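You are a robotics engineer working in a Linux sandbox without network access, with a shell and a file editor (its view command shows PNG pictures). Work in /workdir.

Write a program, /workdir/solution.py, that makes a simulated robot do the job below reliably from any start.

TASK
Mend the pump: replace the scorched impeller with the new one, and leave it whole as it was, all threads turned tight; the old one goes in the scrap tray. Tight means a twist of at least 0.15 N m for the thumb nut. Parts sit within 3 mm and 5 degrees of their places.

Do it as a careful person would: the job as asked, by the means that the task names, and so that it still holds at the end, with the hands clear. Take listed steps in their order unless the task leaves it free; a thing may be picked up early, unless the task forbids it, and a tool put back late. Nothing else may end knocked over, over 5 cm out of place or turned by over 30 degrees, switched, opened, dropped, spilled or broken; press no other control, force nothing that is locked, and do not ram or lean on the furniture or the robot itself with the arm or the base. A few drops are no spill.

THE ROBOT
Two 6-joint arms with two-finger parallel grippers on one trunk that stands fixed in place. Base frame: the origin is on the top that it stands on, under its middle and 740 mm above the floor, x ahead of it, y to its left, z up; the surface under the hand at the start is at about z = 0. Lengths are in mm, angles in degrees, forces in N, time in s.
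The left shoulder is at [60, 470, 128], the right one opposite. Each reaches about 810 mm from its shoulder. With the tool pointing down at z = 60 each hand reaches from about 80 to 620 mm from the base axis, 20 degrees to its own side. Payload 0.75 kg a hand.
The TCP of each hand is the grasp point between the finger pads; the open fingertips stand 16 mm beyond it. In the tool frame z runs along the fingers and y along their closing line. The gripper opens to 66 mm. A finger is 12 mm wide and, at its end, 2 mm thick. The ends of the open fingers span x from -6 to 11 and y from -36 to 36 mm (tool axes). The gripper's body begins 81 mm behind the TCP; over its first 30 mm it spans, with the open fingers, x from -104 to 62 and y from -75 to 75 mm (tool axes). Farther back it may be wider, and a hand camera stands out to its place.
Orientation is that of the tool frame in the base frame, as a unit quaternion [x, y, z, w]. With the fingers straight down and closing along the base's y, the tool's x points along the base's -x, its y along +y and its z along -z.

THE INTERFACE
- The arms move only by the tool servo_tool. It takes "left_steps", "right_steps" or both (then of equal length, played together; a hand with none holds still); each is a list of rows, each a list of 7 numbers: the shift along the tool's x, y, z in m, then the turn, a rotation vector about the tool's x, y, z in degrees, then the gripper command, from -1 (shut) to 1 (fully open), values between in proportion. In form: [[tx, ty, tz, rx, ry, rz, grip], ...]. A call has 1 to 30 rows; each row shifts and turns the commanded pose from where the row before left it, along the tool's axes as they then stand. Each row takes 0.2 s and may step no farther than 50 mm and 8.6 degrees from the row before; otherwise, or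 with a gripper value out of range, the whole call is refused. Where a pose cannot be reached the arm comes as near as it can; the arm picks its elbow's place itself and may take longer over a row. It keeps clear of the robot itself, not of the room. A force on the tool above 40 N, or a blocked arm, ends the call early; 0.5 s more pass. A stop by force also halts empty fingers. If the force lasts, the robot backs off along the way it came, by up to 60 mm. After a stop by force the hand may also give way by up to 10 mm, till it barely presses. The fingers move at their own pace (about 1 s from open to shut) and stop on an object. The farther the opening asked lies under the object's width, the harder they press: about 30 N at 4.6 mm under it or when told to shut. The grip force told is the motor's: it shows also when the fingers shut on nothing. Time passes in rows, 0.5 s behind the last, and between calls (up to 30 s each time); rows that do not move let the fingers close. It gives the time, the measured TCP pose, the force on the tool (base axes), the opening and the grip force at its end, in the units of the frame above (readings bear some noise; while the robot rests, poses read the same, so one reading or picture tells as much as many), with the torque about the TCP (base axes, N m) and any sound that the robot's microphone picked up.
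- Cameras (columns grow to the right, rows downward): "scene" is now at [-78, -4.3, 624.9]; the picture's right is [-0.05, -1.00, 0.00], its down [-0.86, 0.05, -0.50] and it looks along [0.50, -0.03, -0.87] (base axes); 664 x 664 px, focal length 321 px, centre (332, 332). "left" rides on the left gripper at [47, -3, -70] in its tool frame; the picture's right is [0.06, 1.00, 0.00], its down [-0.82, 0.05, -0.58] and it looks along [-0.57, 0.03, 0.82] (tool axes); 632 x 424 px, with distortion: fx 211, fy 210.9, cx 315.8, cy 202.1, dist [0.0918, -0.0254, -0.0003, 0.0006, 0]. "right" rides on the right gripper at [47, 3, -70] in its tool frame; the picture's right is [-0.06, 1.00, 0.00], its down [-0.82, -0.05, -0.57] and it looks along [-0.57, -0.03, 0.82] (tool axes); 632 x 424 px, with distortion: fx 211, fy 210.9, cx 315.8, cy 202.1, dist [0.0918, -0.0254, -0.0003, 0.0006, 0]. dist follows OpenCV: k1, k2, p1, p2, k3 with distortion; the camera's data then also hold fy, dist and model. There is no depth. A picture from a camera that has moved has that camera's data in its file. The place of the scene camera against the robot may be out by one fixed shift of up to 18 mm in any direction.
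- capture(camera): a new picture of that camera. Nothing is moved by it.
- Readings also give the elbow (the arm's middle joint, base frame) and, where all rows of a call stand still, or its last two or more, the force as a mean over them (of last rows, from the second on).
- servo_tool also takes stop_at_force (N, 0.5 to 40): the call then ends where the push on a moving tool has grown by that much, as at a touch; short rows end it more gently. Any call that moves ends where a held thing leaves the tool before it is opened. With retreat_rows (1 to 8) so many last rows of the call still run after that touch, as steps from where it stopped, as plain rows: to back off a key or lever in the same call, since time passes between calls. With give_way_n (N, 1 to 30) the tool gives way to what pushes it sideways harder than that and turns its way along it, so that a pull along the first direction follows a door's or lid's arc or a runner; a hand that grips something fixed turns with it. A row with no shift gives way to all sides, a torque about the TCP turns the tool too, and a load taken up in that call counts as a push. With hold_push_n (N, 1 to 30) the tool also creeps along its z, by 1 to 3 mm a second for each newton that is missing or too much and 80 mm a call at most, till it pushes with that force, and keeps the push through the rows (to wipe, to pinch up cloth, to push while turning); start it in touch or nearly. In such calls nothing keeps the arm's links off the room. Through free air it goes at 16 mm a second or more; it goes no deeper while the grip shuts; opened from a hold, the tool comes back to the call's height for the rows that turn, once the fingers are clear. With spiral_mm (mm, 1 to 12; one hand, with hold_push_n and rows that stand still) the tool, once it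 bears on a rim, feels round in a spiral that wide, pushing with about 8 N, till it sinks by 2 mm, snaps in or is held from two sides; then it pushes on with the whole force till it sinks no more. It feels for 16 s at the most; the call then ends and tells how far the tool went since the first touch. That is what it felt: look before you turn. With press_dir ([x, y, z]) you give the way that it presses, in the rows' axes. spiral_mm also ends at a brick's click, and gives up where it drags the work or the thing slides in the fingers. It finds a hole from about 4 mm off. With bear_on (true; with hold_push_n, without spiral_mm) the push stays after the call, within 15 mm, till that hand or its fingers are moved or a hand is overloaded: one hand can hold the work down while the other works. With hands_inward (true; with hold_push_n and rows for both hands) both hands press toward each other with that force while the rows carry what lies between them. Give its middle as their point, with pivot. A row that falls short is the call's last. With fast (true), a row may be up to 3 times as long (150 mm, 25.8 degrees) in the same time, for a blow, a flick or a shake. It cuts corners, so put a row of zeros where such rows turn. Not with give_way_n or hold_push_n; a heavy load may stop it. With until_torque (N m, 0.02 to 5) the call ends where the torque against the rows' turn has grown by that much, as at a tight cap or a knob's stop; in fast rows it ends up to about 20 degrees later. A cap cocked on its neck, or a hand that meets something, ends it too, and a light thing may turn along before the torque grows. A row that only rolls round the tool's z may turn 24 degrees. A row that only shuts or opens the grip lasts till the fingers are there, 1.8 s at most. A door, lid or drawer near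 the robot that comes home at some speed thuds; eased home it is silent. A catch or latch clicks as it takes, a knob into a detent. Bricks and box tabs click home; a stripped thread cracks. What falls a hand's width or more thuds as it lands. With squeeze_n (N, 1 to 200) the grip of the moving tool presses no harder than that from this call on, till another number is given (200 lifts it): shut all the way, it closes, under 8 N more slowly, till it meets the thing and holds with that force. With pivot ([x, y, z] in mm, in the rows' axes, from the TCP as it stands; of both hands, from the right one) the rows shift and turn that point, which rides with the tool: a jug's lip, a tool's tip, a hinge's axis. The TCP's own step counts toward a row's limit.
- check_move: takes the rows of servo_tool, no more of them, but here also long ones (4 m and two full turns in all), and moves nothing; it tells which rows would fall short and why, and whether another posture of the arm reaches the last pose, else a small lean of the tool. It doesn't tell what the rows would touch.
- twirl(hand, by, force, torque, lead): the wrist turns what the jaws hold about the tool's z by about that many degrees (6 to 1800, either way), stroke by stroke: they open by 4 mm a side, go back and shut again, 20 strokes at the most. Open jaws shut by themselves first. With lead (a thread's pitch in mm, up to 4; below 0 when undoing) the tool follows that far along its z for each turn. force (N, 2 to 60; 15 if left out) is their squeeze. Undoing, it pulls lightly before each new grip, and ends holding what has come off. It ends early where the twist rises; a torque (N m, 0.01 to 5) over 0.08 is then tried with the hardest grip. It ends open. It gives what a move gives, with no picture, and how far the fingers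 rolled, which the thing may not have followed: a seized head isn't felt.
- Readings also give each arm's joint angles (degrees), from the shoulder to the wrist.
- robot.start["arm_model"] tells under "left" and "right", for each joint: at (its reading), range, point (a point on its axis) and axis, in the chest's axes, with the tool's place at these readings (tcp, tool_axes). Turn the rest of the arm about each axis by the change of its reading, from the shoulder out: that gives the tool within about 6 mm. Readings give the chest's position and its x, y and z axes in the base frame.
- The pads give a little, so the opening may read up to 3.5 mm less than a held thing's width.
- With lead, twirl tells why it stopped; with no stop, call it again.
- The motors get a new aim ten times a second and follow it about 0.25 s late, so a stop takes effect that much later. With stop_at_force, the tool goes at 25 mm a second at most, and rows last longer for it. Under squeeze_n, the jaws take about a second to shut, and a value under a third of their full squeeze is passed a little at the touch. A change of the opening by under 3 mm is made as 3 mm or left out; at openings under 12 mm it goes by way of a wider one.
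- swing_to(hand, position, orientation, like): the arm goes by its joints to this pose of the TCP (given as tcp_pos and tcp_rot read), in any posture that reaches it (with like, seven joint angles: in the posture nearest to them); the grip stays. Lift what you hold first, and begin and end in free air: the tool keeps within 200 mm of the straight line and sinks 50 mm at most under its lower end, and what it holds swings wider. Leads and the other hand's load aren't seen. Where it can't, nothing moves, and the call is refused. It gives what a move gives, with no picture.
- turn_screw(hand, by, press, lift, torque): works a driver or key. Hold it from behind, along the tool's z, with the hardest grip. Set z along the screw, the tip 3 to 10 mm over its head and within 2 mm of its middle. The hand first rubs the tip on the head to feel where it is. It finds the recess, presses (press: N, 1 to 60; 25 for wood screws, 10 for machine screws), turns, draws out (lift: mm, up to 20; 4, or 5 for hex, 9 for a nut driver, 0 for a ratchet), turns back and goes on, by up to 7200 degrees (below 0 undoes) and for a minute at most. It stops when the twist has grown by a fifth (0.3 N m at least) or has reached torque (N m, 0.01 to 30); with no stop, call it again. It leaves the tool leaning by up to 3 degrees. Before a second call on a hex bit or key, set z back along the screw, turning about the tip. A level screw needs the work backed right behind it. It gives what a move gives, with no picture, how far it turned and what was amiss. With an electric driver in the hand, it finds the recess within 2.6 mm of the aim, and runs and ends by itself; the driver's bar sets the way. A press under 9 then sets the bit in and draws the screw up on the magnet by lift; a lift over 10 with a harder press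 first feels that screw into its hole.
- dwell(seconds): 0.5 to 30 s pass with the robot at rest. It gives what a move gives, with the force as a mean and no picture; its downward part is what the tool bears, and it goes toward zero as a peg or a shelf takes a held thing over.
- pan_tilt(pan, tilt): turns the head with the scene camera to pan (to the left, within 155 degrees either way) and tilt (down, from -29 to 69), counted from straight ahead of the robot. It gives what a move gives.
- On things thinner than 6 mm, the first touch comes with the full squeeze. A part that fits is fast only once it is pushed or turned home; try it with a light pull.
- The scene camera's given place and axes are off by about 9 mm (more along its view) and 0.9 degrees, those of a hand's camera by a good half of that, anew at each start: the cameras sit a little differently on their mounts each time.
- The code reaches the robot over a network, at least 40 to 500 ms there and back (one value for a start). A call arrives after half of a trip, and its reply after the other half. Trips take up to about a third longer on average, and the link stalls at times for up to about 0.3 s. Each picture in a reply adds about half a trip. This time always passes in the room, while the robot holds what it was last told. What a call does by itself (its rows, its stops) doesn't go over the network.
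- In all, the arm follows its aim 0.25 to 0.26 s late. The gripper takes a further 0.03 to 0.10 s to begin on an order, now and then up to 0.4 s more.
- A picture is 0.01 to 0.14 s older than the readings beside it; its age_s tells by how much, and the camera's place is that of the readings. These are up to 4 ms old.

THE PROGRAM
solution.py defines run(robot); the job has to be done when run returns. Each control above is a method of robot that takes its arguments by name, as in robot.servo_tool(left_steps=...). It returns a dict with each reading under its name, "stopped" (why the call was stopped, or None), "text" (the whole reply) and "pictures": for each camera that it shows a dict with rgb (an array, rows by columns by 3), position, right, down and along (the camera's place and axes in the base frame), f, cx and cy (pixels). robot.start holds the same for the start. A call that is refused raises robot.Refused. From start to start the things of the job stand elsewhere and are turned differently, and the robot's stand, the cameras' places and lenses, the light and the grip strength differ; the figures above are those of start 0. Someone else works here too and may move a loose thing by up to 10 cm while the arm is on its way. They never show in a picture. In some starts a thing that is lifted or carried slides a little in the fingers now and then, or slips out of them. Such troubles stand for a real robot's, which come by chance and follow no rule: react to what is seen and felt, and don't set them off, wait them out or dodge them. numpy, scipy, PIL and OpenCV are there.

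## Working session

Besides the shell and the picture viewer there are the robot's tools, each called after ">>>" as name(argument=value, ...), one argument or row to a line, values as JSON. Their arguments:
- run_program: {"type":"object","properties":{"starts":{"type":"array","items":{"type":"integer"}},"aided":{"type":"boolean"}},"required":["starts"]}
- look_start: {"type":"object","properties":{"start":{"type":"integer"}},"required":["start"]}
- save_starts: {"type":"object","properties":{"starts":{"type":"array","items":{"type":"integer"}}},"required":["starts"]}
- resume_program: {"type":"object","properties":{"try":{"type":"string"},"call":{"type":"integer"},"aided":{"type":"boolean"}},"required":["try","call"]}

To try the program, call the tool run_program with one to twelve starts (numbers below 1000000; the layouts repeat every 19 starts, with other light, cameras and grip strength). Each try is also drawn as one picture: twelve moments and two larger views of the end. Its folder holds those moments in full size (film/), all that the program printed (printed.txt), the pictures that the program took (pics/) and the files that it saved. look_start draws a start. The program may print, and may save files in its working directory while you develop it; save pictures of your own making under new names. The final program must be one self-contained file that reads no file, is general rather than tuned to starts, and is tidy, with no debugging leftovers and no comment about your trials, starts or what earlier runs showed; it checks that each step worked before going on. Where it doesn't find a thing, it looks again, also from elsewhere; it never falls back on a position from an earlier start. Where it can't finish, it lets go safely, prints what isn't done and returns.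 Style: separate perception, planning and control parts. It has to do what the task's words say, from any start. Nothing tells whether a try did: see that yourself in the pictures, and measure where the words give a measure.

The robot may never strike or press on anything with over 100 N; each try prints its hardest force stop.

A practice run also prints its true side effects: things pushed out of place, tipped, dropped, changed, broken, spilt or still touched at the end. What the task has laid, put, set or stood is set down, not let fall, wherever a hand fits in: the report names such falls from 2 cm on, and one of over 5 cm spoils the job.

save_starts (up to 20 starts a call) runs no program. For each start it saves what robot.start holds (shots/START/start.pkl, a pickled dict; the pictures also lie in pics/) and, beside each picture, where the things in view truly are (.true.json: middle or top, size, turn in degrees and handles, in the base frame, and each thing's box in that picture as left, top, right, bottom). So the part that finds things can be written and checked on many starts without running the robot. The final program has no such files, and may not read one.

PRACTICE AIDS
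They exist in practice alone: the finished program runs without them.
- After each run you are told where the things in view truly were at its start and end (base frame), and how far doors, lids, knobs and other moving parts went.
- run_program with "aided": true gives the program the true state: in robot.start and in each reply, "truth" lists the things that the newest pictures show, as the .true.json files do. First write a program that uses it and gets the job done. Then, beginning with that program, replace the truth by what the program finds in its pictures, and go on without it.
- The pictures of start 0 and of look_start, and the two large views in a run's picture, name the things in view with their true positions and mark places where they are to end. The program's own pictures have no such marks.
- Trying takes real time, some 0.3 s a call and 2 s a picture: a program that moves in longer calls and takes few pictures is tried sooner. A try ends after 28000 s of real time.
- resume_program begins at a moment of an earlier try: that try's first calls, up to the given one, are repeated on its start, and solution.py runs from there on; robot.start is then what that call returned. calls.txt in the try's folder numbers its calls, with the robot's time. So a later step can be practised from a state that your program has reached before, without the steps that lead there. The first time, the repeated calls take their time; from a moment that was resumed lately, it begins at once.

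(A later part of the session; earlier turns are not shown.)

```bash
cd /workdir && wc -l src/*.py && cat mk.sh && cat src/1_geometry.py src/2_models.py
```

```text
  156 src/1_geometry.py
  281 src/2_models.py
  359 src/3_perception.py
  256 src/4_control.py
  350 src/5_planning.py
  717 src/6_job.py
 2119 total
#!/bin/bash
# mk.sh [extra files]: prog.py is the bare program, solution.py the program plus extras
cat /workdir/src/[1-9]_*.py > /workdir/prog.py
cat /workdir/prog.py "$@" > /workdir/solution.py
"""Mends the pump.

The three thumb nuts and the housing come off and are parked on the mat, the scorched impeller goes
into the scrap tray, the new one is pushed onto the shaft, and housing and nuts go back on.

The scene camera tells roughly where things are. For all close work, edge models of the parts are
fitted to the hand camera's pictures, and the pump is the reference that corrects the arms' readings.
Lengths are in mm and angles in degrees; a pose is a 4 x 4 matrix.
"""
import contextlib
import itertools
from dataclasses import dataclass, field
from typing import NamedTuple

import cv2
import numpy as np
from scipy.spatial import cKDTree
from scipy.spatial.transform import Rotation


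class Trouble(Exception):
    """The job cannot be finished."""


class Mishap(Trouble):
    """A step went wrong, but may be tried again."""


class Slip(Mishap):
    """A thing has left the fingers."""

    def __init__(self, thing):
        super().__init__(f'the {thing.part.name} slipped out of the fingers')
        self.thing = thing


class Askew(Mishap):
    """A thing is in the fingers, but it is not made out how."""

    def __init__(self, hand):
        super().__init__(f'the {hand.load.part.name} is not made out in the fingers')
        self.hand = hand


class PumpLost(Mishap):
    """The pump is not seen where it stood."""


# ======================================================================================== geometry

def rot(v):
    return cv2.Rodrigues(np.asarray(v, float))[0]


def rotvec(R):
    return Rotation.from_matrix(R).as_rotvec()


def make(R, p):
    T = np.eye(4)
    T[:3, :3], T[:3, 3] = R, p
    return T


def at(x=0., y=0., z=0., yaw=0.):
    return make(rot([0, 0, np.radians(yaw)]), [x, y, z])


def inv(T):
    return make(T[:3, :3].T, -T[:3, :3].T @ T[:3, 3])


def apply(T, points):
    return np.asarray(points) @ T[:3, :3].T + T[:3, 3]


def unit(v):
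    return np.asarray(v, float) / np.linalg.norm(v, axis=-1, keepdims=True)


def beyond(values, limit):
    """By how much each value exceeds the limit, either way."""
    return values - np.clip(values, -limit, limit)


def shifted(T, d):
    return make(T[:3, :3], T[:3, 3] + d)


def raised(T, height):
    return shifted(T, [0, 0, height])


def backed(T, distance):
    """The tool drawn back along its fingers."""
    return T @ at(z=-distance)


def pitched(angle):
    return make(rot([0, np.radians(angle), 0]), 0)


def nudged(T, x, centre):
    """T shifted by x[:3] and turned about centre by x[3:] (radians), all in its own frame."""
    R = rot(x[3:])
    return T @ make(R, centre - R @ centre + x[:3])


def offset(A, B):
    """The shift and the turn that lead from pose A to pose B, in the outer frame's axes."""
    return np.r_[B[:3, 3] - A[:3, 3], np.degrees(rotvec(B[:3, :3] @ A[:3, :3].T))]


def within(error, tolerance):
    """Whether an offset keeps to a tolerance: sideways, in height, in tilt and in yaw."""
    sizes = np.hypot(*error[:2]), abs(error[2]), np.hypot(*error[3:5]), abs(error[5])
    return bool(np.all(np.less(sizes, tolerance)))


def apart(A, B):
    return float(np.hypot(*(A[:2, 3] - B[:2, 3])))


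def yaw_of(T):
    return float(np.degrees(np.arctan2(T[1, 0] - T[0, 1], T[0, 0] + T[1, 1])))


def tilt_of(T):
    return float(np.degrees(np.arccos(np.clip(T[2, 2], -1, 1))))


def skew_of(grip):
    """By how much a grip (or a hold) differs from one that comes straight down on a thing."""
    return 180 - tilt_of(grip)


def upright(T):
    return at(*T[:3, 3], yaw_of(T))


def between(A, B, step, turn):
    """Poses on the straight way from A to B, at most step mm and turn degrees apart."""
    r, d = rotvec(A[:3, :3].T @ B[:3, :3]), B[:3, 3] - A[:3, 3]
    n = int(np.ceil(max(np.linalg.norm(d) / step, np.degrees(np.linalg.norm(r)) / turn, 1)))
    return [make(A[:3, :3] @ rot(r * i / n), A[:3, 3] + d * i / n) for i in range(1, n + 1)]


def circle(radius, n, span=(0, 360)):
    a = np.radians(span[0] + (span[1] - span[0]) * (np.arange(n) + .5) / n)
    return radius * np.column_stack([np.cos(a), np.sin(a), 0 * a])


def rectangle(x, y, half_x, half_y):
    return np.array([[-1, -1], [1, -1], [1, 1], [-1, 1]]) * [half_x, half_y] + [x, y]


# ============================================================================= models of the things

class Shape:
    """A rigid thing: convex solids, which hide what lies behind them, and the edges to look for.

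    Of a solid, the edges named are looked for: t for top, b for bottom, s for a cylinder's sides
    and o for its outline, which runs along the top on the far side and along the bottom on the near side.
    """

    def __init__(self):
        self.cylinders, self.prisms, self.hulls, self.flanks = [], [], [], []
        self.points, self.tangents, self.backs = np.zeros((3, 0, 3))

    def _add_edges(self, points, tangents, backs):
        """An edge counts only for an eye on the side that its back points to."""
        self.points = np.vstack([self.points, points])
        self.tangents = np.vstack([self.tangents, tangents])
        self.backs = np.vstack([self.backs, backs])

    def _add_rim(self, points, tangents, drop):
        """A counter-clockwise edge, or the outline of a wall that drops from it."""
        inward = np.cross([0, 0, drop], tangents)
        self._add_edges(points, tangents, inward)
        if drop:
            self._add_edges(points - [0, 0, drop], tangents, -inward)

    def ring(self, centre, radius, n, span=(0, 360), drop=0):
        spokes = circle(1, n, span)
        self._add_rim(centre + radius * spokes, np.cross([0, 0, 1], spokes), drop)

    def sole(self, xy, radius, n):
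        """A ring on the underside, which counts only from below."""
        spokes = circle(1, n)
        self._add_edges([*xy, 0] + radius * spokes, np.cross([0, 0, 1], spokes), np.tile([0, 0, -1], (n, 1)))

    def line(self, a, b, n, drop=0):
        way = np.subtract(b, a)
        self._add_rim(a + np.outer((np.arange(n) + .5) / n, way), np.tile(unit(way), (n, 1)), drop)

    def cylinder(self, xy, radius, z0, z1, edges='', n=20, n_side=6):
        self.cylinders.append((inv(at(*xy)), radius, z0, z1))
        self.hulls.append(np.vstack([circle(radius, 16) + [*xy, z] for z in (z0, z1)]))
        for edge, z, drop in (('t', z1, 0), ('b', z0, 0), ('o', z1, z1 - z0)):
            if edge in edges:
                self.ring([*xy, z], radius, n, drop=drop)
        if 's' in edges:
            self.flanks.append((at(*xy), radius, np.linspace(z0, z1, n_side + 2)[1:-1]))

    def prism(self, corners, z0, z1, edges='', n=20):
        """The corners run counter-clockwise."""
        a = np.array(corners, float)
        b = np.roll(a, -1, 0)
        normals = unit(np.cross(np.column_stack([b - a, np.zeros(len(a))]), [0, 0, 1]))
        self.prisms.append((np.vstack([normals, [0, 0, 1], [0, 0, -1]]),
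                            np.r_[(normals[:, :2] * a).sum(1), z1, -z0]))
        self.hulls.append(np.array([[*p, z] for p in a for z in (z0, z1)]))
        if 't' in edges:
            for p, q in zip(a, b):
                self.line([*p, z1], [*q, z1], n)

    def join(self, other, T, edges=True):
        R = T[:3, :3]
        self.cylinders += [(F @ inv(T), *size) for F, *size in other.cylinders]
        self.prisms += [(N @ R.T, d + N @ R.T @ T[:3, 3]) for N, d in other.prisms]
        self.hulls += [apply(T, hull) for hull in other.hulls]
        if edges:
            self.flanks += [(T @ F, *size) for F, *size in other.flanks]
            self._add_edges(apply(T, other.points), other.tangents @ R.T, other.backs @ R.T)
        return self

    def hides(self, points, eye, skin=.25):
        """Which of the points lie behind a solid, seen from the eye."""
        hidden = np.zeros(len(points), bool)
        for F, radius, z0, z1 in self.cylinders:
            p = apply(F, points)
            d = apply(F, eye) - p + 1e-9
            a, b = (d[:, :2] ** 2).sum(1), (p[:, :2] * d[:, :2]).sum(1)
            square = b * b - a * ((p[:, :2] ** 2).sum(1) - (radius - skin) ** 2)
            root = np.sqrt(np.maximum(square, 0))
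            s0, s1 = (z0 + skin - p[:, 2]) / d[:, 2], (z1 - skin - p[:, 2]) / d[:, 2]
            enter = np.maximum(np.maximum((-b - root) / a, np.minimum(s0, s1)), 0)
            leave = np.minimum(np.minimum((-b + root) / a, np.maximum(s0, s1)), 1)
            hidden |= (square > 0) & (enter < leave)
        for N, d in self.prisms:
            rate = (eye - points) @ N.T + 1e-9
            s = (d - skin - points @ N.T) / rate
            enter = np.maximum(np.where(rate < 0, s, 0).max(1), 0)
            hidden |= enter < np.minimum(np.where(rate > 0, s, 1).min(1), 1)
        return hidden

    def edges(self, eye):
        """Points and tangents of the edges in sight from the eye."""
        counted = ((eye - self.points) * self.backs).sum(1) >= 0
        points, tangents = [self.points[counted]], [self.tangents[counted]]
        for F, radius, heights in self.flanks:
            x, y, _ = apply(inv(F), eye)
            spread = np.arccos(radius / max(np.hypot(x, y), radius))
            for a in np.arctan2(y, x) + np.array([spread, -spread]):
                points.append(apply(F, [[radius * np.cos(a), radius * np.sin(a), z] for z in heights]))
                tangents.append(np.tile(F[:3, 2], (len(heights), 1)))
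        points, tangents = np.vstack(points), np.vstack(tangents)
        seen = ~self.hides(points, eye)
        return points[seen], tangents[seen]


MAT_Z = 11.             # the top of the green mat, on which everything stands
TIP = 16.               # the fingertips lie this far beyond the TCP
PAD = np.array([3.5, 0, TIP - 4.5])     # between the ends of the pads, in the tool's frame
STUD_ANGLES = (0, 115, -115)
STUDS = [48 * np.array([np.cos(a), np.sin(a)]) for a in np.radians(STUD_ANGLES)]
STUD_TOP = 123.
THREAD_LENGTH = 4.8     # a nut this far over its seat is off the thread


def motor_shape():
    """The motor on its plate. The origin lies on the table, under the shaft."""
    s, thickness, lobe, body = Shape(), 6, 8.8, 35.9
    s.prism(rectangle(0, 0, 54.5, 69.35), MAT_Z, 24.4, 't', n=24)
    s.prism(rectangle(0, 0, 24, 30), 20, 55)
    s.prism(rectangle(0, -44, 20, 16), 20, 58)
    corners = []
    for i in range(3):
        a, b, c = (STUDS[k % 3] for k in (i - 1, i, i + 1))
        normals = [unit([d[1], -d[0]]) for d in (b - a, c - b)]
        first, last = (np.degrees(np.arctan2(n[1], n[0])) for n in normals)
        s.ring([*b, 85], lobe, 8, (first, first + (last - first) % 360), thickness)
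        for stretch in ((0, .22), (.78, 1)):
            s.line(*([*(b + (c - b) * t + lobe * normals[1]), 85] for t in stretch), 7, thickness)
        s.ring([0, 0, 85], body, 9, (last - 18, last + 18), thickness)
        corners += [b + lobe * n for n in (normals[0], unit(sum(normals)), normals[1])]
        s.cylinder(b, 2.44, 85, 119, 's', n_side=10)
        s.cylinder(b, 1.47, 119, STUD_TOP, 't', n=8)
    s.prism(corners, 85 - thickness, 85)
    s.cylinder([0, 0], body, 85 - thickness, 85)
    s.cylinder([0, 0], 27.75, 85, 88.26, 't', n=44)
    return s


def housing_shape():
    s = Shape()
    for stud, angle in zip(STUDS, STUD_ANGLES):
        s.cylinder(stud, 7.56, 0, 26.2, 'ts')
        s.ring([*stud, 26.2], 3.08, 12)
        s.sole(stud, 7.56, 20)
        s.prism(apply(at(yaw=angle), np.pad(rectangle(36, 0, 6, 2), ((0, 0), (0, 1))))[:, :2], 0, 24)
    s.cylinder([0, 0], 32.6, 0, 3, 'b', n=60)
    s.sole([0, 0], 28.3, 50)
    s.cylinder([0, 0], 31, 3, 26.4, 'ts', n=60)
    s.cylinder([0, 0], 12.77, 26, 51, 's')
    s.cylinder([0, 0], 12.98, 51, 56.24, 't', n=36)
    s.ring([0, 0, 56.24], 9.83, 30)
    outlet = Shape()
    outlet.cylinder([0, 0], 9.49, 26, 62, 's', n_side=14)
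    outlet.cylinder([0, 0], 10, 62, 68)
    return s.join(outlet, make(rot([0, -np.pi / 2, 0]), [0, 0, 12.75]))


def nut_shape():
    s = Shape()
    s.cylinder([0, 0], 11.37, 4.3, 14, 'tbs', n=36, n_side=3)
    s.cylinder([0, 0], 7, 0, 4.3, 'bs', n=22, n_side=2)
    for z in (0, 14):
        s.ring([0, 0, z], 2.7, 12)
    return s


def impeller_shape():
    s, vane = Shape(), Shape()
    s.cylinder([0, 0], 22.03, 0, 2.5, 'o', n=48)
    s.sole([0, 0], 22.03, 48)
    s.sole([0, 0], 3.2, 12)
    s.cylinder([0, 0], 7.4, 0, 15.8, 't', n=24)
    s.cylinder([0, 0], 6.31, 0, 17, 't')
    vane.prism(rectangle(13.72, 0, 7.72, 1.2), 0, 11.9)
    for y in (-1.2, 1.2):
        vane.line([8, y, 11.9], [20.5, y, 11.9], 6)
    for yaw in range(0, 360, 90):
        s.join(vane, at(yaw=yaw))
    return s


def tray_shape():
    s = Shape()
    for k in (1, -1):
        s.line([-50, 47.5 * k, 28], [50, 47.5 * k, 28], 20)
        s.line([60 * k, -38, 28], [60 * k, 38, 28], 16)
    s.hulls.append(np.array([[*p, 28] for p in rectangle(0, 0, 60, 47.5)]))
    return s


def finger_shape(gap):
    """The fingers as the hand camera sees them, in the tool's frame."""
    s = Shape()
    corners = np.array([[8.42, 2.06, TIP], [8.42, -.1, TIP], [-1.34, -.1, TIP],
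                        [-17.82, 4.56, -30], [13.76, 13.14, -10]]) + [0, gap / 2, 0]
    for side in (1, -1):
        c = corners * [1, side, 1]
        s.line(c[1], c[2], 6)
        s.line(c[0], c[4], 20)
        s.line(c[2], c[3], 30)
        s.hulls.append(c)
    return s


def grips_about(middle, yaws=range(0, 360, 15), pitches=(*range(-150, 151, 10), 180)):
    """Poses of the tool with the middle between the ends of its pads. At a pitch of 180 it comes from above."""
    return [middle @ at(yaw=yaw) @ pitched(pitch) @ at(*-PAD) for yaw in yaws for pitch in pitches]


def lug_grips(stud, angle):
    """Grips on a lug of the housing, from outside."""
    lug, pitches = at(*stud, 13, angle), np.arange(0, 131, 10)
    return grips_about(lug, [0], -pitches) + grips_about(lug, [180], pitches)


@dataclass(frozen=True, eq=False)
class Part:
    """A kind of loose thing. Its frame lies in the middle of its foot, z up."""
    name: str
    shape: Shape
    colour: str
    radius: float
    height: float
    middle: float           # the height of what the cameras mostly see of it
    area: float             # of what they see, in square mm
    symmetry: int           # it looks the same after a turn by this angle
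    plumb: float            # a measured lean below this angle is put down to noise
    yaws: tuple = ()        # of the tool, when it grips the part from above
    fuss: float = 0         # how much it matters that the tool has the first of these
    hold: float = 0         # the height of the fingertips in that grip
    handles: tuple = ()     # for each place where it can be gripped at a slant, those grips
    hub: tuple = ()         # grips on its hub, for which the fingers need no room around it
    gaps: tuple = ()        # the gaps at which the fingers stop on it, the usual one first
    opening: float = 0      # their gap around it
    entry: float = 0        # it first meets the pump this far over its seat
    falls: tuple = ()       # the tilts at which it may lie after a fall, each with a turn about its axis

    @property
    def centre(self):
        return np.array([0, 0, self.middle])

    @property
    def hull(self):
        return np.vstack(self.shape.hulls)

    def laid(self, T, level=MAT_Z):
        """T raised or lowered till the part lies on the level."""
        return raised(T, level - apply(T, self.hull)[:, 2].min())

    def stood(self, T):
        """T made upright about the part's centre."""
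        return at(*(apply(T, self.centre) - self.centre), yaw_of(T))


NUT = Part('thumb nut', nut_shape(), 'brass', 11.4, 14, 11, 480, 15, 11,
           yaws=tuple(range(0, 360, 15)), hold=4.8, gaps=(21.3, 12.6), opening=32, entry=12,
           handles=(grips_about(at(z=8.8)),
                    grips_about(at(z=7) @ pitched(90) @ at(yaw=90), (0, 180), range(0, 360, 10))),
           falls=((90, 0), (180, 0)))
NUT_FLIP = at(z=18.3) @ pitched(180)    # turns a nut over, leaving its knurled part in place
HOUSING = Part('housing', housing_shape(), 'white', 62, 56, 26, 4500, 360, 0,
               yaws=(0, 25, -25), fuss=400, hold=30, gaps=(23.8, 13.4), opening=42, entry=38,
               handles=(grips_about(at(z=38), pitches=(*range(110, 151, 10), 180, *range(210, 251, 10))),
                        *map(lug_grips, STUDS, STUD_ANGLES)),
               falls=((180, 0), *((tilt, way * spin) for way in (1, -1)
                                  for tilt, spin in ((141, 142), (145, 112), (124, 57), (90, 57), (90, 133)))))
NEW_IMPELLER, OLD_IMPELLER = (
    Part(name, impeller_shape(), colour, 22, 17, 6, 1500, 90, 5,
         yaws=(0, 90, 180, 270), fuss=300, hold=1.5, gaps=(42.3, 14.5), opening=52, entry=14,
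         handles=(grips_about(at(z=5.5)),), hub=grips_about(at(z=11), range(45, 360, 90), [180]),
         falls=((92, 0), (122, 45), (153, 45), (162, 0), (180, 0)))
    for name, colour in (('new impeller', 'blue'), ('scorched impeller', 'brown')))
TRAY = Part('scrap tray', tray_shape(), 'red', 70, 28, 20, 11400, 180, 20)
TRAY_FLOOR = 4.

MOTOR = motor_shape()
MOTOR_CENTRE = np.array([0, 0, 100.])
IMPELLER_SEAT, HOUSING_SEAT = at(z=89.3), at(z=85)
NUT_SEATS = [at(*stud, 111, angle) for stud, angle in zip(STUDS, STUD_ANGLES)]
```

```bash
cd /workdir && cat src/4_control.py
```

```text
# ========================================================================================= control

class Arm:
    """The kinematics of one arm, for its six joints that move. Joint angles are in radians."""

    MOVING = [0, 1, 3, 4, 5, 6]

    def __init__(self, start, side):
        model, chest = start['arm_model'][side], np.array(start['chest position'])
        self.side = side
        self.home = np.radians(model['at'])[self.MOVING]
        self.limits = np.radians(model['range'])[self.MOVING]
        self.limits[4, 0] = np.radians(15)      # the wrist stays bent, away from its singular posture
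        self.points = np.array(model['point'])[self.MOVING] + chest
        self.axes = unit(np.array(model['axis'])[self.MOVING])
        self.span = np.linalg.norm(np.diff(self.points[[1, 2, 4]], axis=0), axis=1).sum()
        self.tool = make(Rotation.from_matrix(np.transpose(model['tool_axes'])).as_matrix(), model['tcp'] + chest)

    def forward(self, q):
        """The tool's pose and its Jacobian."""
        T, axes, points = np.eye(4), [], []
        for axis, point, angle in zip(self.axes, self.points, q - self.home):
            axes.append(T[:3, :3] @ axis)
            points.append(apply(T, point))
            R = rot(axis * angle)
            T = T @ make(R, point - R @ point)
        T = T @ self.tool
        return T, np.vstack([np.cross(axes, T[:3, 3] - points).T, np.transpose(axes)])

    def pose(self, q):
        return self.forward(q)[0]

    def _miss(self, q, T):
        pose, J = self.forward(q)
        return np.r_[T[:3, 3] - pose[:3, 3], rotvec(T[:3, :3] @ pose[:3, :3].T)], J

    def inverse(self, T, q):
        """The joint angles near q that come closest to pose T."""
        weight = np.array([1, 1, 1, 200, 200, 200.])
        for _ in range(30):
            miss, J = self._miss(q, T)
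            J = J * weight[:, None]
            step = np.linalg.solve(J.T @ J + np.eye(6), J.T @ (miss * weight))
            q = q + step * .3 / max(.3, abs(step).max())
            if abs(step).max() < 1e-6:
                break
        return q

    def solve(self, T):
        """Joint angles for T in the usual posture, and how many degrees the joints have to spare."""
        q = self.inverse(T, self.home)
        q[5] = (q[5] + np.pi) % (2 * np.pi) - np.pi
        spare = np.degrees(np.minimum(q - self.limits[:, 0], self.limits[:, 1] - q))
        return q, spare if abs(offset(self.pose(q), T)).max() < .5 else np.full(6, -1.)

    def measured(self, reply):
        """The joint angles, sharpened by the finer reading of the tool's pose."""
        q = np.radians(reply[self.side + '_joint angles'])[self.MOVING]
        T = make(Rotation.from_quat(reply[self.side + '_tcp_rot']).as_matrix(), reply[self.side + '_tcp_pos'])
        miss, J = self._miss(q, T)
        weight = 1 / np.array([.05, .05, .05, 6e-4, 6e-4, 6e-4]) ** 2
        return q + np.linalg.solve(J.T @ (J * weight[:, None]) + np.eye(6) / 6e-4 ** 2, J.T @ (weight * miss))


class Hand:
    """Moves one hand, and makes up for its soft, sticking joints and for the errors of its readings.

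    read is the tool's pose as the motors tell it and aim the pose commanded; pose is where the
    fingers truly are, as last corrected by sight.
    """

    SLACK = np.radians([.18, 1., .42, .13, .18, .15])      # each joint trails its aim by this much
    SAG = np.radians([0, -.65, .2, 0, -.1, 0])             # and needs this lead to bear the arm
    JITTER = np.radians([.08, .15, .18, .1, .13, .12])     # and ends a move this far off
    JOINT_SETS = [np.array(s, bool) for s in itertools.product((0, 1), repeat=6)][1:]
    OPEN = 66.

    def __init__(self, robot, side):
        self.robot, self.side, self.arm = robot, side, Arm(robot.start, side)
        self.outward = 1 if side == 'left' else -1
        self.load = self.hold = None        # the thing in the fingers and its pose in the tool's frame
        self.heard = ''
        self._note(robot.start)
        self.aim, self.bias, self.gap_order = self.read, self.SAG, self.OPEN
        self.mount = inv(self.read) @ View(robot.start['pictures'][side]).pose
        self.shift, self.turn = np.zeros(3), np.eye(3)
        self.calibrated = self.parked = False

    @property
    def pose(self):
        return make(self.turn @ self.read[:3, :3], self.read[:3, 3] + self.shift)

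    @property
    def load_pose(self):
        return self.pose @ self.hold

    @property
    def blocked(self):
        return abs(self.force[2]) > 9 or np.hypot(*self.force[:2]) > 13

    def _as_read(self, T):
        return make(self.turn.T @ T[:3, :3], T[:3, 3] - self.shift)

    def correct(self, pose):
        """Takes this to be where the tool truly is."""
        self.shift, self.turn = pose[:3, 3] - self.read[:3, 3], pose[:3, :3] @ self.read[:3, :3].T

    def spare(self, T):
        """How many degrees each joint has to spare at pose T; below zero if T is out of reach."""
        return self.arm.solve(self._as_read(T))[1]

    def reaches(self, *poses):
        return all(self.spare(T).min() > 6 for T in poses)

    def roll_to(self, T):
        """By how many degrees the wrist has to roll to get to pose T."""
        return abs(np.degrees(self.arm.solve(self._as_read(T))[0][5] - self.q[5]))

    def look(self, hide_fingers=True):
        view = View(self.robot.capture(camera=self.side)['pictures'][self.side])
        view.pose = self.pose @ self.mount
        if hide_fingers:
            view.hide_fingers(self.pose, self.gap)
        return view

    def calibrate(self):
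        """Finds how the camera sits against the fingers, from pictures of them at three gaps."""
        sights = []
        for gap in (14, 40, self.OPEN):
            self.grip(gap)
            view = self.look(hide_fingers=False)
            view.pose = self.mount
            sights.append((view, self.gap))
        fingers = find_fingers(sights)
        self.calibrated = fingers.holds(.6)
        if self.calibrated:
            self.mount = inv(fingers.pose) @ self.mount

    def _note(self, reply):
        self.q = self.arm.measured(reply)
        self.read = self.arm.pose(self.q)
        self.gap = reply[self.side + '_finger_gap']
        self.force = np.array(reply[self.side + '_wrist_force'])
        self.twist = reply[self.side + '_torque'][2]
        self.heard += ''.join(line for line in reply['text'].split('\n') if line.startswith('heard'))

    def _send(self, rows, **options):
        """Plays rows of (shift, turn, gap) in the tool's axes. Gives False if a stop on torque ended them."""
        self.parked = False
        for first in range(0, len(rows), 30):
            steps, aim = [], self.aim
            for shift, turn, gap in rows[first:first + 30]:
                steps.append([float(x) for x in (*np.round(np.divide(shift, 1000), 4), *turn, gap / 33 - 1)])
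                aim = aim @ make(rot(np.radians(turn)), shift)
            try:
                reply = self.robot.servo_tool(**{self.side + '_steps': steps}, **options)
            except self.robot.Refused as refusal:
                raise Mishap(f'a move was refused: {refusal}')
            self._note(reply)
            cut_short = reply['stopped'] or 'out of reach' in reply['text']
            self.aim, self.bias = (self.read, self.SAG) if cut_short else (aim, self.bias)
            if self.load and self.gap < min(self.load.part.gaps) - 6:
                lost, self.load = self.load, None
                lost.pose = self.pose @ self.hold
                raise Slip(lost)
            if cut_short and 'until_torque' in options:
                return False
            if cut_short:
                raise Mishap(f'the {self.side} arm was stopped: {reply["stopped"] or "out of reach"}')
        return True

    def _play(self, aims):
        rows, aim = [], self.aim
        for goal in aims:
            for T in between(aim, goal, 45, 8):
                step = inv(aim) @ T
                shift, turn = np.round(step[:3, 3], 1), np.round(np.degrees(rotvec(step[:3, :3])), 2)
                rows.append((shift, turn, self.gap_order))
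                aim = aim @ make(rot(np.radians(turn)), shift)
        self._send(rows)

    def route(self, T, step=20):
        """The poses on the straight way to T, with the wrist rolling within its range."""
        goal, spare = self.arm.solve(self._as_read(T))
        if spare.min() < 2:
            raise Mishap(f'the {self.side} arm cannot reach its goal')
        start, way = self.pose[:3, 3], T[:3, 3] - self.pose[:3, 3]
        turn = max(np.degrees(abs(goal - self.q)[[0, 3, 4, 5]].max()), np.linalg.norm(offset(self.pose, T)[3:]))
        n = int(np.ceil(max(np.linalg.norm(way) / step, turn / 7, 1)))
        return [make(self.turn @ self.arm.pose(self.q + t * (goal - self.q))[:3, :3], start + t * way)
                for t in np.arange(1, n + 1) / n]

    def follow(self, poses, free=True):
        """Runs through the poses, each joint's aim leading by its slack. free: nothing will be touched."""
        path = [self.q]
        for T in poses:
            path.append(self.arm.inverse(self._as_read(T), path[-1]))
        aims, lead = [], np.zeros(6)
        for i in range(1, len(path)):
            ahead = path[min(i + 1, len(poses))] - path[i - 1]
            lead = np.where(abs(ahead) > 2e-4, np.sign(ahead) * self.SLACK, lead)
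            if i == 1 and len(poses) > 1:
                aims.append(self.arm.pose(path[0] + self.bias + .8 * lead))
            aims.append(self.arm.pose(path[i] + self.bias + lead))
        self._play(aims)
        if free:
            self.bias = self.bias + .3 * np.clip(path[-1] - self.q, -.03, .03)

    def move(self, T, step=20, free=True):
        self.follow(self.route(T, step), free)

    def settle(self, T, tolerance, tries=10):
        """Nudges the joints that help most, till the tool is at T within the tolerance or is blocked."""
        scale = np.repeat(tolerance, [2, 1, 2, 1])
        for _ in range(tries):
            if self.blocked or within(offset(self.pose, T), tolerance):
                break
            miss = offset(self.read, self._as_read(T)) / scale
            J = self.arm.forward(self.q)[1] * (np.repeat([1, 180 / np.pi], 3) / scale)[:, None]
            options = []
            for joints in self.JOINT_SETS:
                step = np.zeros(6)
                step[joints] = np.linalg.lstsq(J[:, joints], miss, rcond=None)[0]
                left_over = ((miss - J @ step) ** 2).sum() + .3 * ((J * self.JITTER)[:, joints] ** 2).sum()
                options.append((left_over, step))
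            step = min(options, key=lambda option: option[0])[1]
            goal = self.q + step
            self._play([self.arm.pose(goal + self.bias + .8 * np.sign(step) * self.SLACK)])
            self.bias = self.bias + .5 * np.clip(goal - self.q, -.02, .02)

    def push(self, shift, turn=(0, 0, 0)):
        """Shifts the aim and turns it about the load's foot. Gives how far the tool followed in height."""
        before, R = self.pose[2, 3], rot(np.radians(turn))
        lever = self.pose[:3, 3] - self.load_pose[:3, 3] if self.load else np.zeros(3)
        self._play([make(R @ self.aim[:3, :3], self.aim[:3, 3] + shift + R @ lever - lever)])
        return abs(self.pose[2, 3] - before)

    def relax(self):
        """Takes the aim back to where the tool is, so that it presses on nothing."""
        self._play([self.arm.pose(self.q + self.bias)])

    def roll(self, steps, **options):
        """Rolls about the tool's axis by steps of (angle, gap)."""
        done = self._send([((0, 0, 0), (0, 0, angle), gap) for angle, gap in steps], **options)
        self.gap_order = steps[-1][1]
        return done

    def grip(self, gap):
        self.roll([(0, gap)])

    def release(self, opening):
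        self.relax()
        self.load = None
        self.grip(opening)
```

```bash
cd /workdir && cat src/5_planning.py
```

```text
# ======================================================================================== planning

FALLEN = 35             # a thing that leans by more has fallen over
HUB_OPENING = 30        # the fingers' gap around an impeller's hub
TOUCH = 2.5             # N beyond the arm's friction


@dataclass(eq=False)
class Thing:
    """A loose thing: on its seat in the pump's frame, or else last seen at pose."""
    part: Part
    seat: np.ndarray = None
    pose: np.ndarray = None


class Block(NamedTuple):
    """An obstacle: a rectangle, widened by a radius, that reaches up to a top."""
    pose: np.ndarray
    top: float
    radius: float = 0
    half: tuple = (0, 0)

    def distances(self, points):
        out = abs(apply(inv(upright(self.pose)), points)[:, :2]) - self.half
        return np.hypot(*np.maximum(out, 0).T) + np.minimum(out.max(1), 0) - self.radius


@dataclass
class World:
    """What is known of the bench."""
    pump: np.ndarray = None
    mat: np.ndarray = None
    mat_half: np.ndarray = None
    clutter: np.ndarray = None      # points of the mat's level that are better kept away from
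    snags: list = field(default_factory=list)       # where the fingertips were in grips that failed
    nuts: list = field(default_factory=lambda: [Thing(NUT, seat) for seat in NUT_SEATS])
    housing: Thing = field(default_factory=lambda: Thing(HOUSING, HOUSING_SEAT))
    old: Thing = field(default_factory=lambda: Thing(OLD_IMPELLER, IMPELLER_SEAT))
    new: Thing = field(default_factory=lambda: Thing(NEW_IMPELLER))
    tray: Thing = field(default_factory=lambda: Thing(TRAY))

    @property
    def things(self):
        return [*self.nuts, self.housing, self.old, self.new, self.tray]

    def pose_of(self, thing):
        return thing.pose if thing.seat is None else self.pump @ thing.seat

    def inset(self, points):
        """How far the points lie inside the mat."""
        return (self.mat_half - abs(apply(inv(self.mat), points)[..., :2])).min(-1)

    def from_clutter(self, points):
        return cKDTree(self.clutter).query(points[..., :2])[0]

    def avoid(self, point):
        self.clutter = np.vstack([self.clutter, point[:2]])

    def pump_shape(self, unsure=None):
        """The motor with all that sits on it; the edges of the unsure thing are left out."""
        shape = Shape().join(MOTOR, at())
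        for thing in self.things:
            if thing.seat is not None:
                shape.join(thing.part.shape, thing.seat, edges=thing is not unsure)
        return shape

    def blocks(self, *ignored):
        blocks = [Block(self.pump, 25, half=(55, 70)), Block(self.pump @ at(y=-30), 58, half=(24, 30)),
                  Block(self.pump, 89, 36), *(Block(self.pump @ at(*stud), STUD_TOP, 9) for stud in STUDS)]
        for thing in self.things:
            pose = self.pose_of(thing)
            if pose is None or thing in ignored:
                continue
            top = apply(pose, thing.part.hull)[:, 2].max()
            if thing.part is HOUSING and tilt_of(pose) < FALLEN:
                blocks += [Block(pose, top, 14), Block(pose, top - 29, 56),
                           Block(pose @ at(x=-50), top - 32, half=(18, 10))]
            elif thing.part is TRAY:
                blocks += [Block(pose @ at(side * x, side * y), top, half=(60 - x, 48 - y))
                           for x, y in ((58, 0), (0, 46)) for side in (1, -1)]
            else:
                blocks.append(Block(thing.part.stood(pose), top, thing.part.radius))
        return blocks

    def landing(self, thing):
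        """Where a thing comes down if it falls straight from its pose."""
        place = thing.part.stood(thing.pose)
        tops = [block.top for block in self.blocks(thing) if block.distances(place[None, :3, 3])[0] < 0]
        return at(*place[:2, 3], min(max(tops, default=MAT_Z), place[2, 3]))

    def walls(self):
        """What the hand must keep off: the robot's mast and the leaflet that leans back behind the mat."""
        return [Block(at(), 2000, 45),
                *(Block(self.mat @ at(x=self.mat_half[0] + 114 + .7 * low), top, half=(100, 900))
                  for low, top in ((0, 60), (60, 120), (120, 2000)))]

    def within_bounds(self, point):
        """Whether a loose thing may lie here: on the mat or near it, but not behind it."""
        return self.inset(point) > -130 and apply(inv(self.mat), point)[0] < self.mat_half[0] + 10

    def may_lie(self, part, pose):
        """Whether a part at this pose is neither sunk into the bench nor into a wall."""
        hull = apply(pose, part.hull)
        return hull[:, 2].min() > -15 and clearance(hull, self.walls()) > -10

    def in_tray(self, thing):
        return thing.pose is not None and self.tray.pose is not None and bool(
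            np.all(abs(apply(inv(self.tray.pose) @ thing.pose, thing.part.centre)[:2]) < (42, 30)))


def tool_at(height, yaw):
    """The tool pointing down, with its fingertips at this height."""
    return at(z=height + TIP, yaw=yaw) @ np.diag([-1., 1, -1, 1])


def fingertips(gap):
    return np.array([[PAD[0], side * (gap / 2 + 1), TIP] for side in (1, -1)])


def gripper_points(gap):
    """Points on the outside of the gripper, in the tool's frame."""
    points = []
    for back in range(0, 97, 8):
        widths = np.clip([-2.5 - .38 * back, PAD[0], 9.5 + .25 * back], -28, 28)
        sides = np.outer((1, -1), (gap / 2, gap / 2 + min(2 + .43 * back, 27))).ravel()
        points += itertools.product(widths, sides, [TIP - back])
    points += itertools.product((-25, 0, 25), np.linspace(-77, 77, 11), [-80])
    points += itertools.product((38, 50, 62), (-10, 10), [-72])
    points += itertools.product(np.linspace(-115, -45, 6), (-30, -10, 10, 30), (-100, -150))
    return np.vstack([points, circle(45, 12) + [0, 0, -200]])


def hand_points(hand):
    points = gripper_points(hand.gap)
    if hand.load:
        points = np.vstack([points, apply(hand.hold, hand.load.part.hull)])
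    return points


def clearance(points, blocks):
    return min((np.maximum(block.distances(points), points[:, 2] - block.top).min() for block in blocks),
               default=np.inf)


def lift_needed(points, blocks, margin=18, floor=40):
    lifts = [floor - points[:, 2].min()]
    for block in blocks:
        over = block.distances(points) < margin + 6
        if over.any():
            lifts.append(block.top + margin - points[over, 2].min())
    return max(lifts)


def plan_way(hand, goal, blocks):
    """Poses that lead to the goal over all blocks, and no higher than that takes."""
    poses, points = [hand.pose, *hand.route(goal)], hand_points(hand)
    lowest = min(hand.pose[2, 3], goal[2, 3])
    heights = np.array([max(lowest, T[2, 3] + lift_needed(apply(T, points), blocks)) for T in poses])
    heights[[0, -1]] = np.maximum(heights[[0, -1]], [hand.pose[2, 3], goal[2, 3]])
    steps = np.arange(len(poses))
    heights = (heights - 22 * abs(steps[:, None] - steps)).max(1)
    way = [raised(T, z - T[2, 3]) for T, z in zip(poses, heights)]
    rise = between(hand.pose, way[0], 12, 7) if heights[0] > hand.pose[2, 3] + 1 else []
    drop = between(way[-1], goal, 12, 7) if heights[-1] > goal[2, 3] + 1 else []
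    return rise + way[1:] + drop


def over_mat(tool, gap):
    """How far the hand keeps off the mat, even if it leans a few degrees more than is known."""
    points = gripper_points(gap)
    return (apply(tool, points)[:, 2] - MAT_Z - .13 * (TIP - points[:, 2])).min()


def pick_pose(hand, world, options, points, blocks, lift, extra_costs=None):
    """Of the tool's poses, the one to take: within reach, as clear of the blocks as may be and with little roll.

    It has to be within reach when drawn back by lift, too. Gives its index, or None.
    """
    walls, costs = world.walls(), {}
    for i, T in enumerate(options):
        room = min(clearance(apply(backed(T, h), points), blocks + walls) for h in (0, lift))
        if room > -12 and clearance(apply(T, points), walls) > 0 and hand.reaches(T, backed(T, lift)):
            extra = 0 if extra_costs is None else extra_costs[i]
            costs[i] = 30 * max(0, 18 - room) + hand.roll_to(T) / 3 + 3 * max(0, 25 - hand.spare(T)[5]) + extra
    return min(costs, key=costs.get, default=None)


def hover_lift(part):
    """How far over its grip the hand stands to look at a part."""
    return part.height - part.hold + 32


def most_level(pose, grips):
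    """Those grips in which the fingers close most nearly on a level line."""
    slopes = np.array([abs((pose @ grip)[2, 1]) for grip in grips])
    return list(itertools.compress(grips, slopes < slopes.min() + .1))


def slanted_grips(part, pose):
    """Grips from all sides, for a part that has fallen over or is hemmed in, with the fingers clear of the mat."""
    lying, grips = part.laid(pose), []
    for handle in part.handles:
        for grip in most_level(pose, handle):
            rise = max(0, 1.5 - over_mat(lying @ grip, part.opening))
            if rise < 4.5:
                grips.append(inv(lying) @ raised(lying @ grip, rise))
    return grips


def by_hub(part, grip):
    return any(grip is other for other in part.hub)


def opening_for(part, grip):
    return HUB_OPENING if by_hub(part, grip) else part.opening


def grip_cost(part, grip):
    """Grips from straight above are best: across an impeller's vanes, and with the camera over the housing's outlet."""
    turn = np.arctan2(-grip[0, 1], grip[1, 1]) * 360 / part.symmetry
    return 250 if by_hub(part, grip) else 4 * skew_of(grip) + part.fuss * (1 - np.cos(turn))


def snag_cost(world, tips):
    """The risk that the fingertips come down on a peg or a rail or, where they go beside the mat, on its edge."""
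    beside = tips[:, 2] < MAT_Z - 3
    return np.where(beside, 60 * (18 + world.inset(tips)), 10 * (18 - world.from_clutter(tips))).clip(0).max()


def grip_room(world, thing, grip):
    return clearance(apply(thing.pose @ grip, gripper_points(thing.part.opening)), world.blocks(thing))


def hovers(hand, part, tool):
    """Whether the hand stands ready to move in to this pose of the tool."""
    return within(offset(backed(hand.pose, -hover_lift(part)), tool), (12, 15, 14, 20))


def plan_grip(hand, world, thing):
    """The tool's pose in the thing's frame for gripping it, or None. It slants only where it has to."""
    part, pose, loose = thing.part, world.pose_of(thing), thing.seat is None

    def cost(grip):
        if not loose:
            return grip_cost(part, grip)
        tips = apply(pose @ grip, fingertips(opening_for(part, grip)))
        risk = 0 if by_hub(part, grip) else snag_cost(world, tips)
        risk += 20 * sum(max(0, 10 - np.linalg.norm(tips - snag, axis=1).min()) for snag in world.snags)
        return grip_cost(part, grip) + risk - 100 * hovers(hand, part, pose @ grip)

    def best(grips):
        i = pick_pose(hand, world, [pose @ grip for grip in grips], gripper_points(part.opening),
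                      world.blocks(thing) if loose else [], hover_lift(part), [cost(grip) for grip in grips])
        return None if i is None else grips[i]

    straight = []
    if tilt_of(pose) < FALLEN:
        straight = most_level(pose, [tool_at(part.hold, yaw) for yaw in part.yaws]) + list(part.hub if loose else [])
    grip = best(straight)
    if loose and (grip is None or grip_room(world, thing, grip) < 4):
        return best(straight + slanted_grips(part, pose))
    return grip


def plan_put(hand, world, places, blocks):
    """Of the places for the hand's load, the one to take, or None."""
    part = hand.load.part
    best = pick_pose(hand, world, [T @ inv(hand.hold) for T in places], gripper_points(part.opening), blocks, 60)
    return None if best is None else places[best]


def plan_discard(hand, world, floor, blocks):
    """How to put the load on a floor with the tool pointing down, whichever way up it then lies. Or None."""
    part = hand.load.part
    held = tool_at(0, 0) @ hand.hold
    lying = part.laid(shifted(held, -apply(held, part.centre)), 0)
    return plan_put(hand, world, [T @ lying for T in turns_of(floor, 90)], blocks)


def plan_set_down(hand, world, spot, blocks):
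    """How to put the load on a spot of the mat: upright, or as nearly so as the hand can turn it. Or None."""
    part, grip = hand.load.part, inv(hand.hold)
    for lean in np.arange(0, max(skew_of(grip), 1), 5):
        leaning = part.laid(make(rot(np.radians(lean) * unit(np.cross([0, 0, 1], grip[:3, 2]) + 1e-9)), 0), 0)
        if skew_of(grip) < FALLEN or over_mat(spot @ leaning @ grip, part.opening) > -1:
            place = plan_put(hand, world, [T @ leaning for T in turns_of(spot, 30)], blocks)
            if place is not None:
                return place
    return None


def giving_way(force, limit=3):
    """The shift that eases a sideways force."""
    return .3 * beyond(force[:2], limit)


def plan_push(part, miss, force, home):
    """The next shift and turn of a load on its way down to a seat, which it misses by this offset.

    Where it bears on a rim it is kept there lightly and drawn across the middle, till it drops in.
    """
    bears = force[2] > TOUCH
    if miss[2] < part.entry - 5:
        sideways = giving_way(force)
    else:
        sideways = .4 * beyond(force[:2], 5) - (unit(miss[:2]) if bears else .5 * miss[:2])
    if bears and not home:
        down = np.clip(.4 * (2.5 * TOUCH - force[2]), -2, 1.5)
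    else:
        down = 1 if -1 < miss[2] - part.entry < 4 and np.hypot(*miss[:2]) > .8 else 3
    return [*sideways, -down], -.3 * beyond(miss[3:], .5)


def turns_of(pose, step):
    return [pose @ at(yaw=yaw) for yaw in range(0, 360, step)]


def ease(hand, poses):
    """How easily the hand gets to the poses of its TCP, pointing down: the least joint reserve."""
    return min(hand.spare(make(tool_at(0, 0)[:3, :3], T[:3, 3]))[:5].min() for T in poses)


def plan_parking(world, thing, hands):
    """A free spot on the mat, near the pump and within easy reach of all these hands. Or None.

    Nuts leave the best spot for the housing free.
    """
    part, blocks = thing.part, world.blocks(thing)
    if part is NUT and world.housing.seat is not None:
        reserved = plan_parking(world, world.housing, hands)
        blocks += [] if reserved is None else [Block(reserved, 0, HOUSING.radius)]
    grid = np.mgrid[-world.mat_half[0]:world.mat_half[0]:10, -world.mat_half[1]:world.mat_half[1]:10]
    spots = apply(world.mat, np.pad(grid.reshape(2, -1).T, ((0, 0), (0, 1))))
    if world.tray.pose is not None:
        blocks.append(Block(world.tray.pose, 0, half=(60, 48)))
    for hand in hands:
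        spots = spots[np.hypot(*(spots - hand.arm.points[0])[:, :2].T) < hand.arm.span]
    inset = world.inset(spots) - part.radius
    room = np.min([block.distances(spots) for block in blocks], 0) - part.radius
    tidy = world.from_clutter(spots) - part.radius
    from_pump = np.hypot(*(spots - world.pump[:3, 3])[:, :2].T)
    wishes = (inset, 40), (room, 42), (tidy, 25), (from_pump, 150)
    cost = from_pump + 20 * sum(np.maximum(0, wanted - value) for value, wanted in wishes)
    for margin, reserve in ((0, 20), (0, 10), (-.25 * part.radius, 10)):
        for i in np.argsort(cost):
            spot = at(*spots[i])
            tools = [raised(spot, part.hold + TIP + h) for h in (0, 70)]
            if min(inset[i], room[i] - 10, tidy[i] - 4) > margin and all(ease(h, tools) > reserve for h in hands):
                return spot
    return None
```

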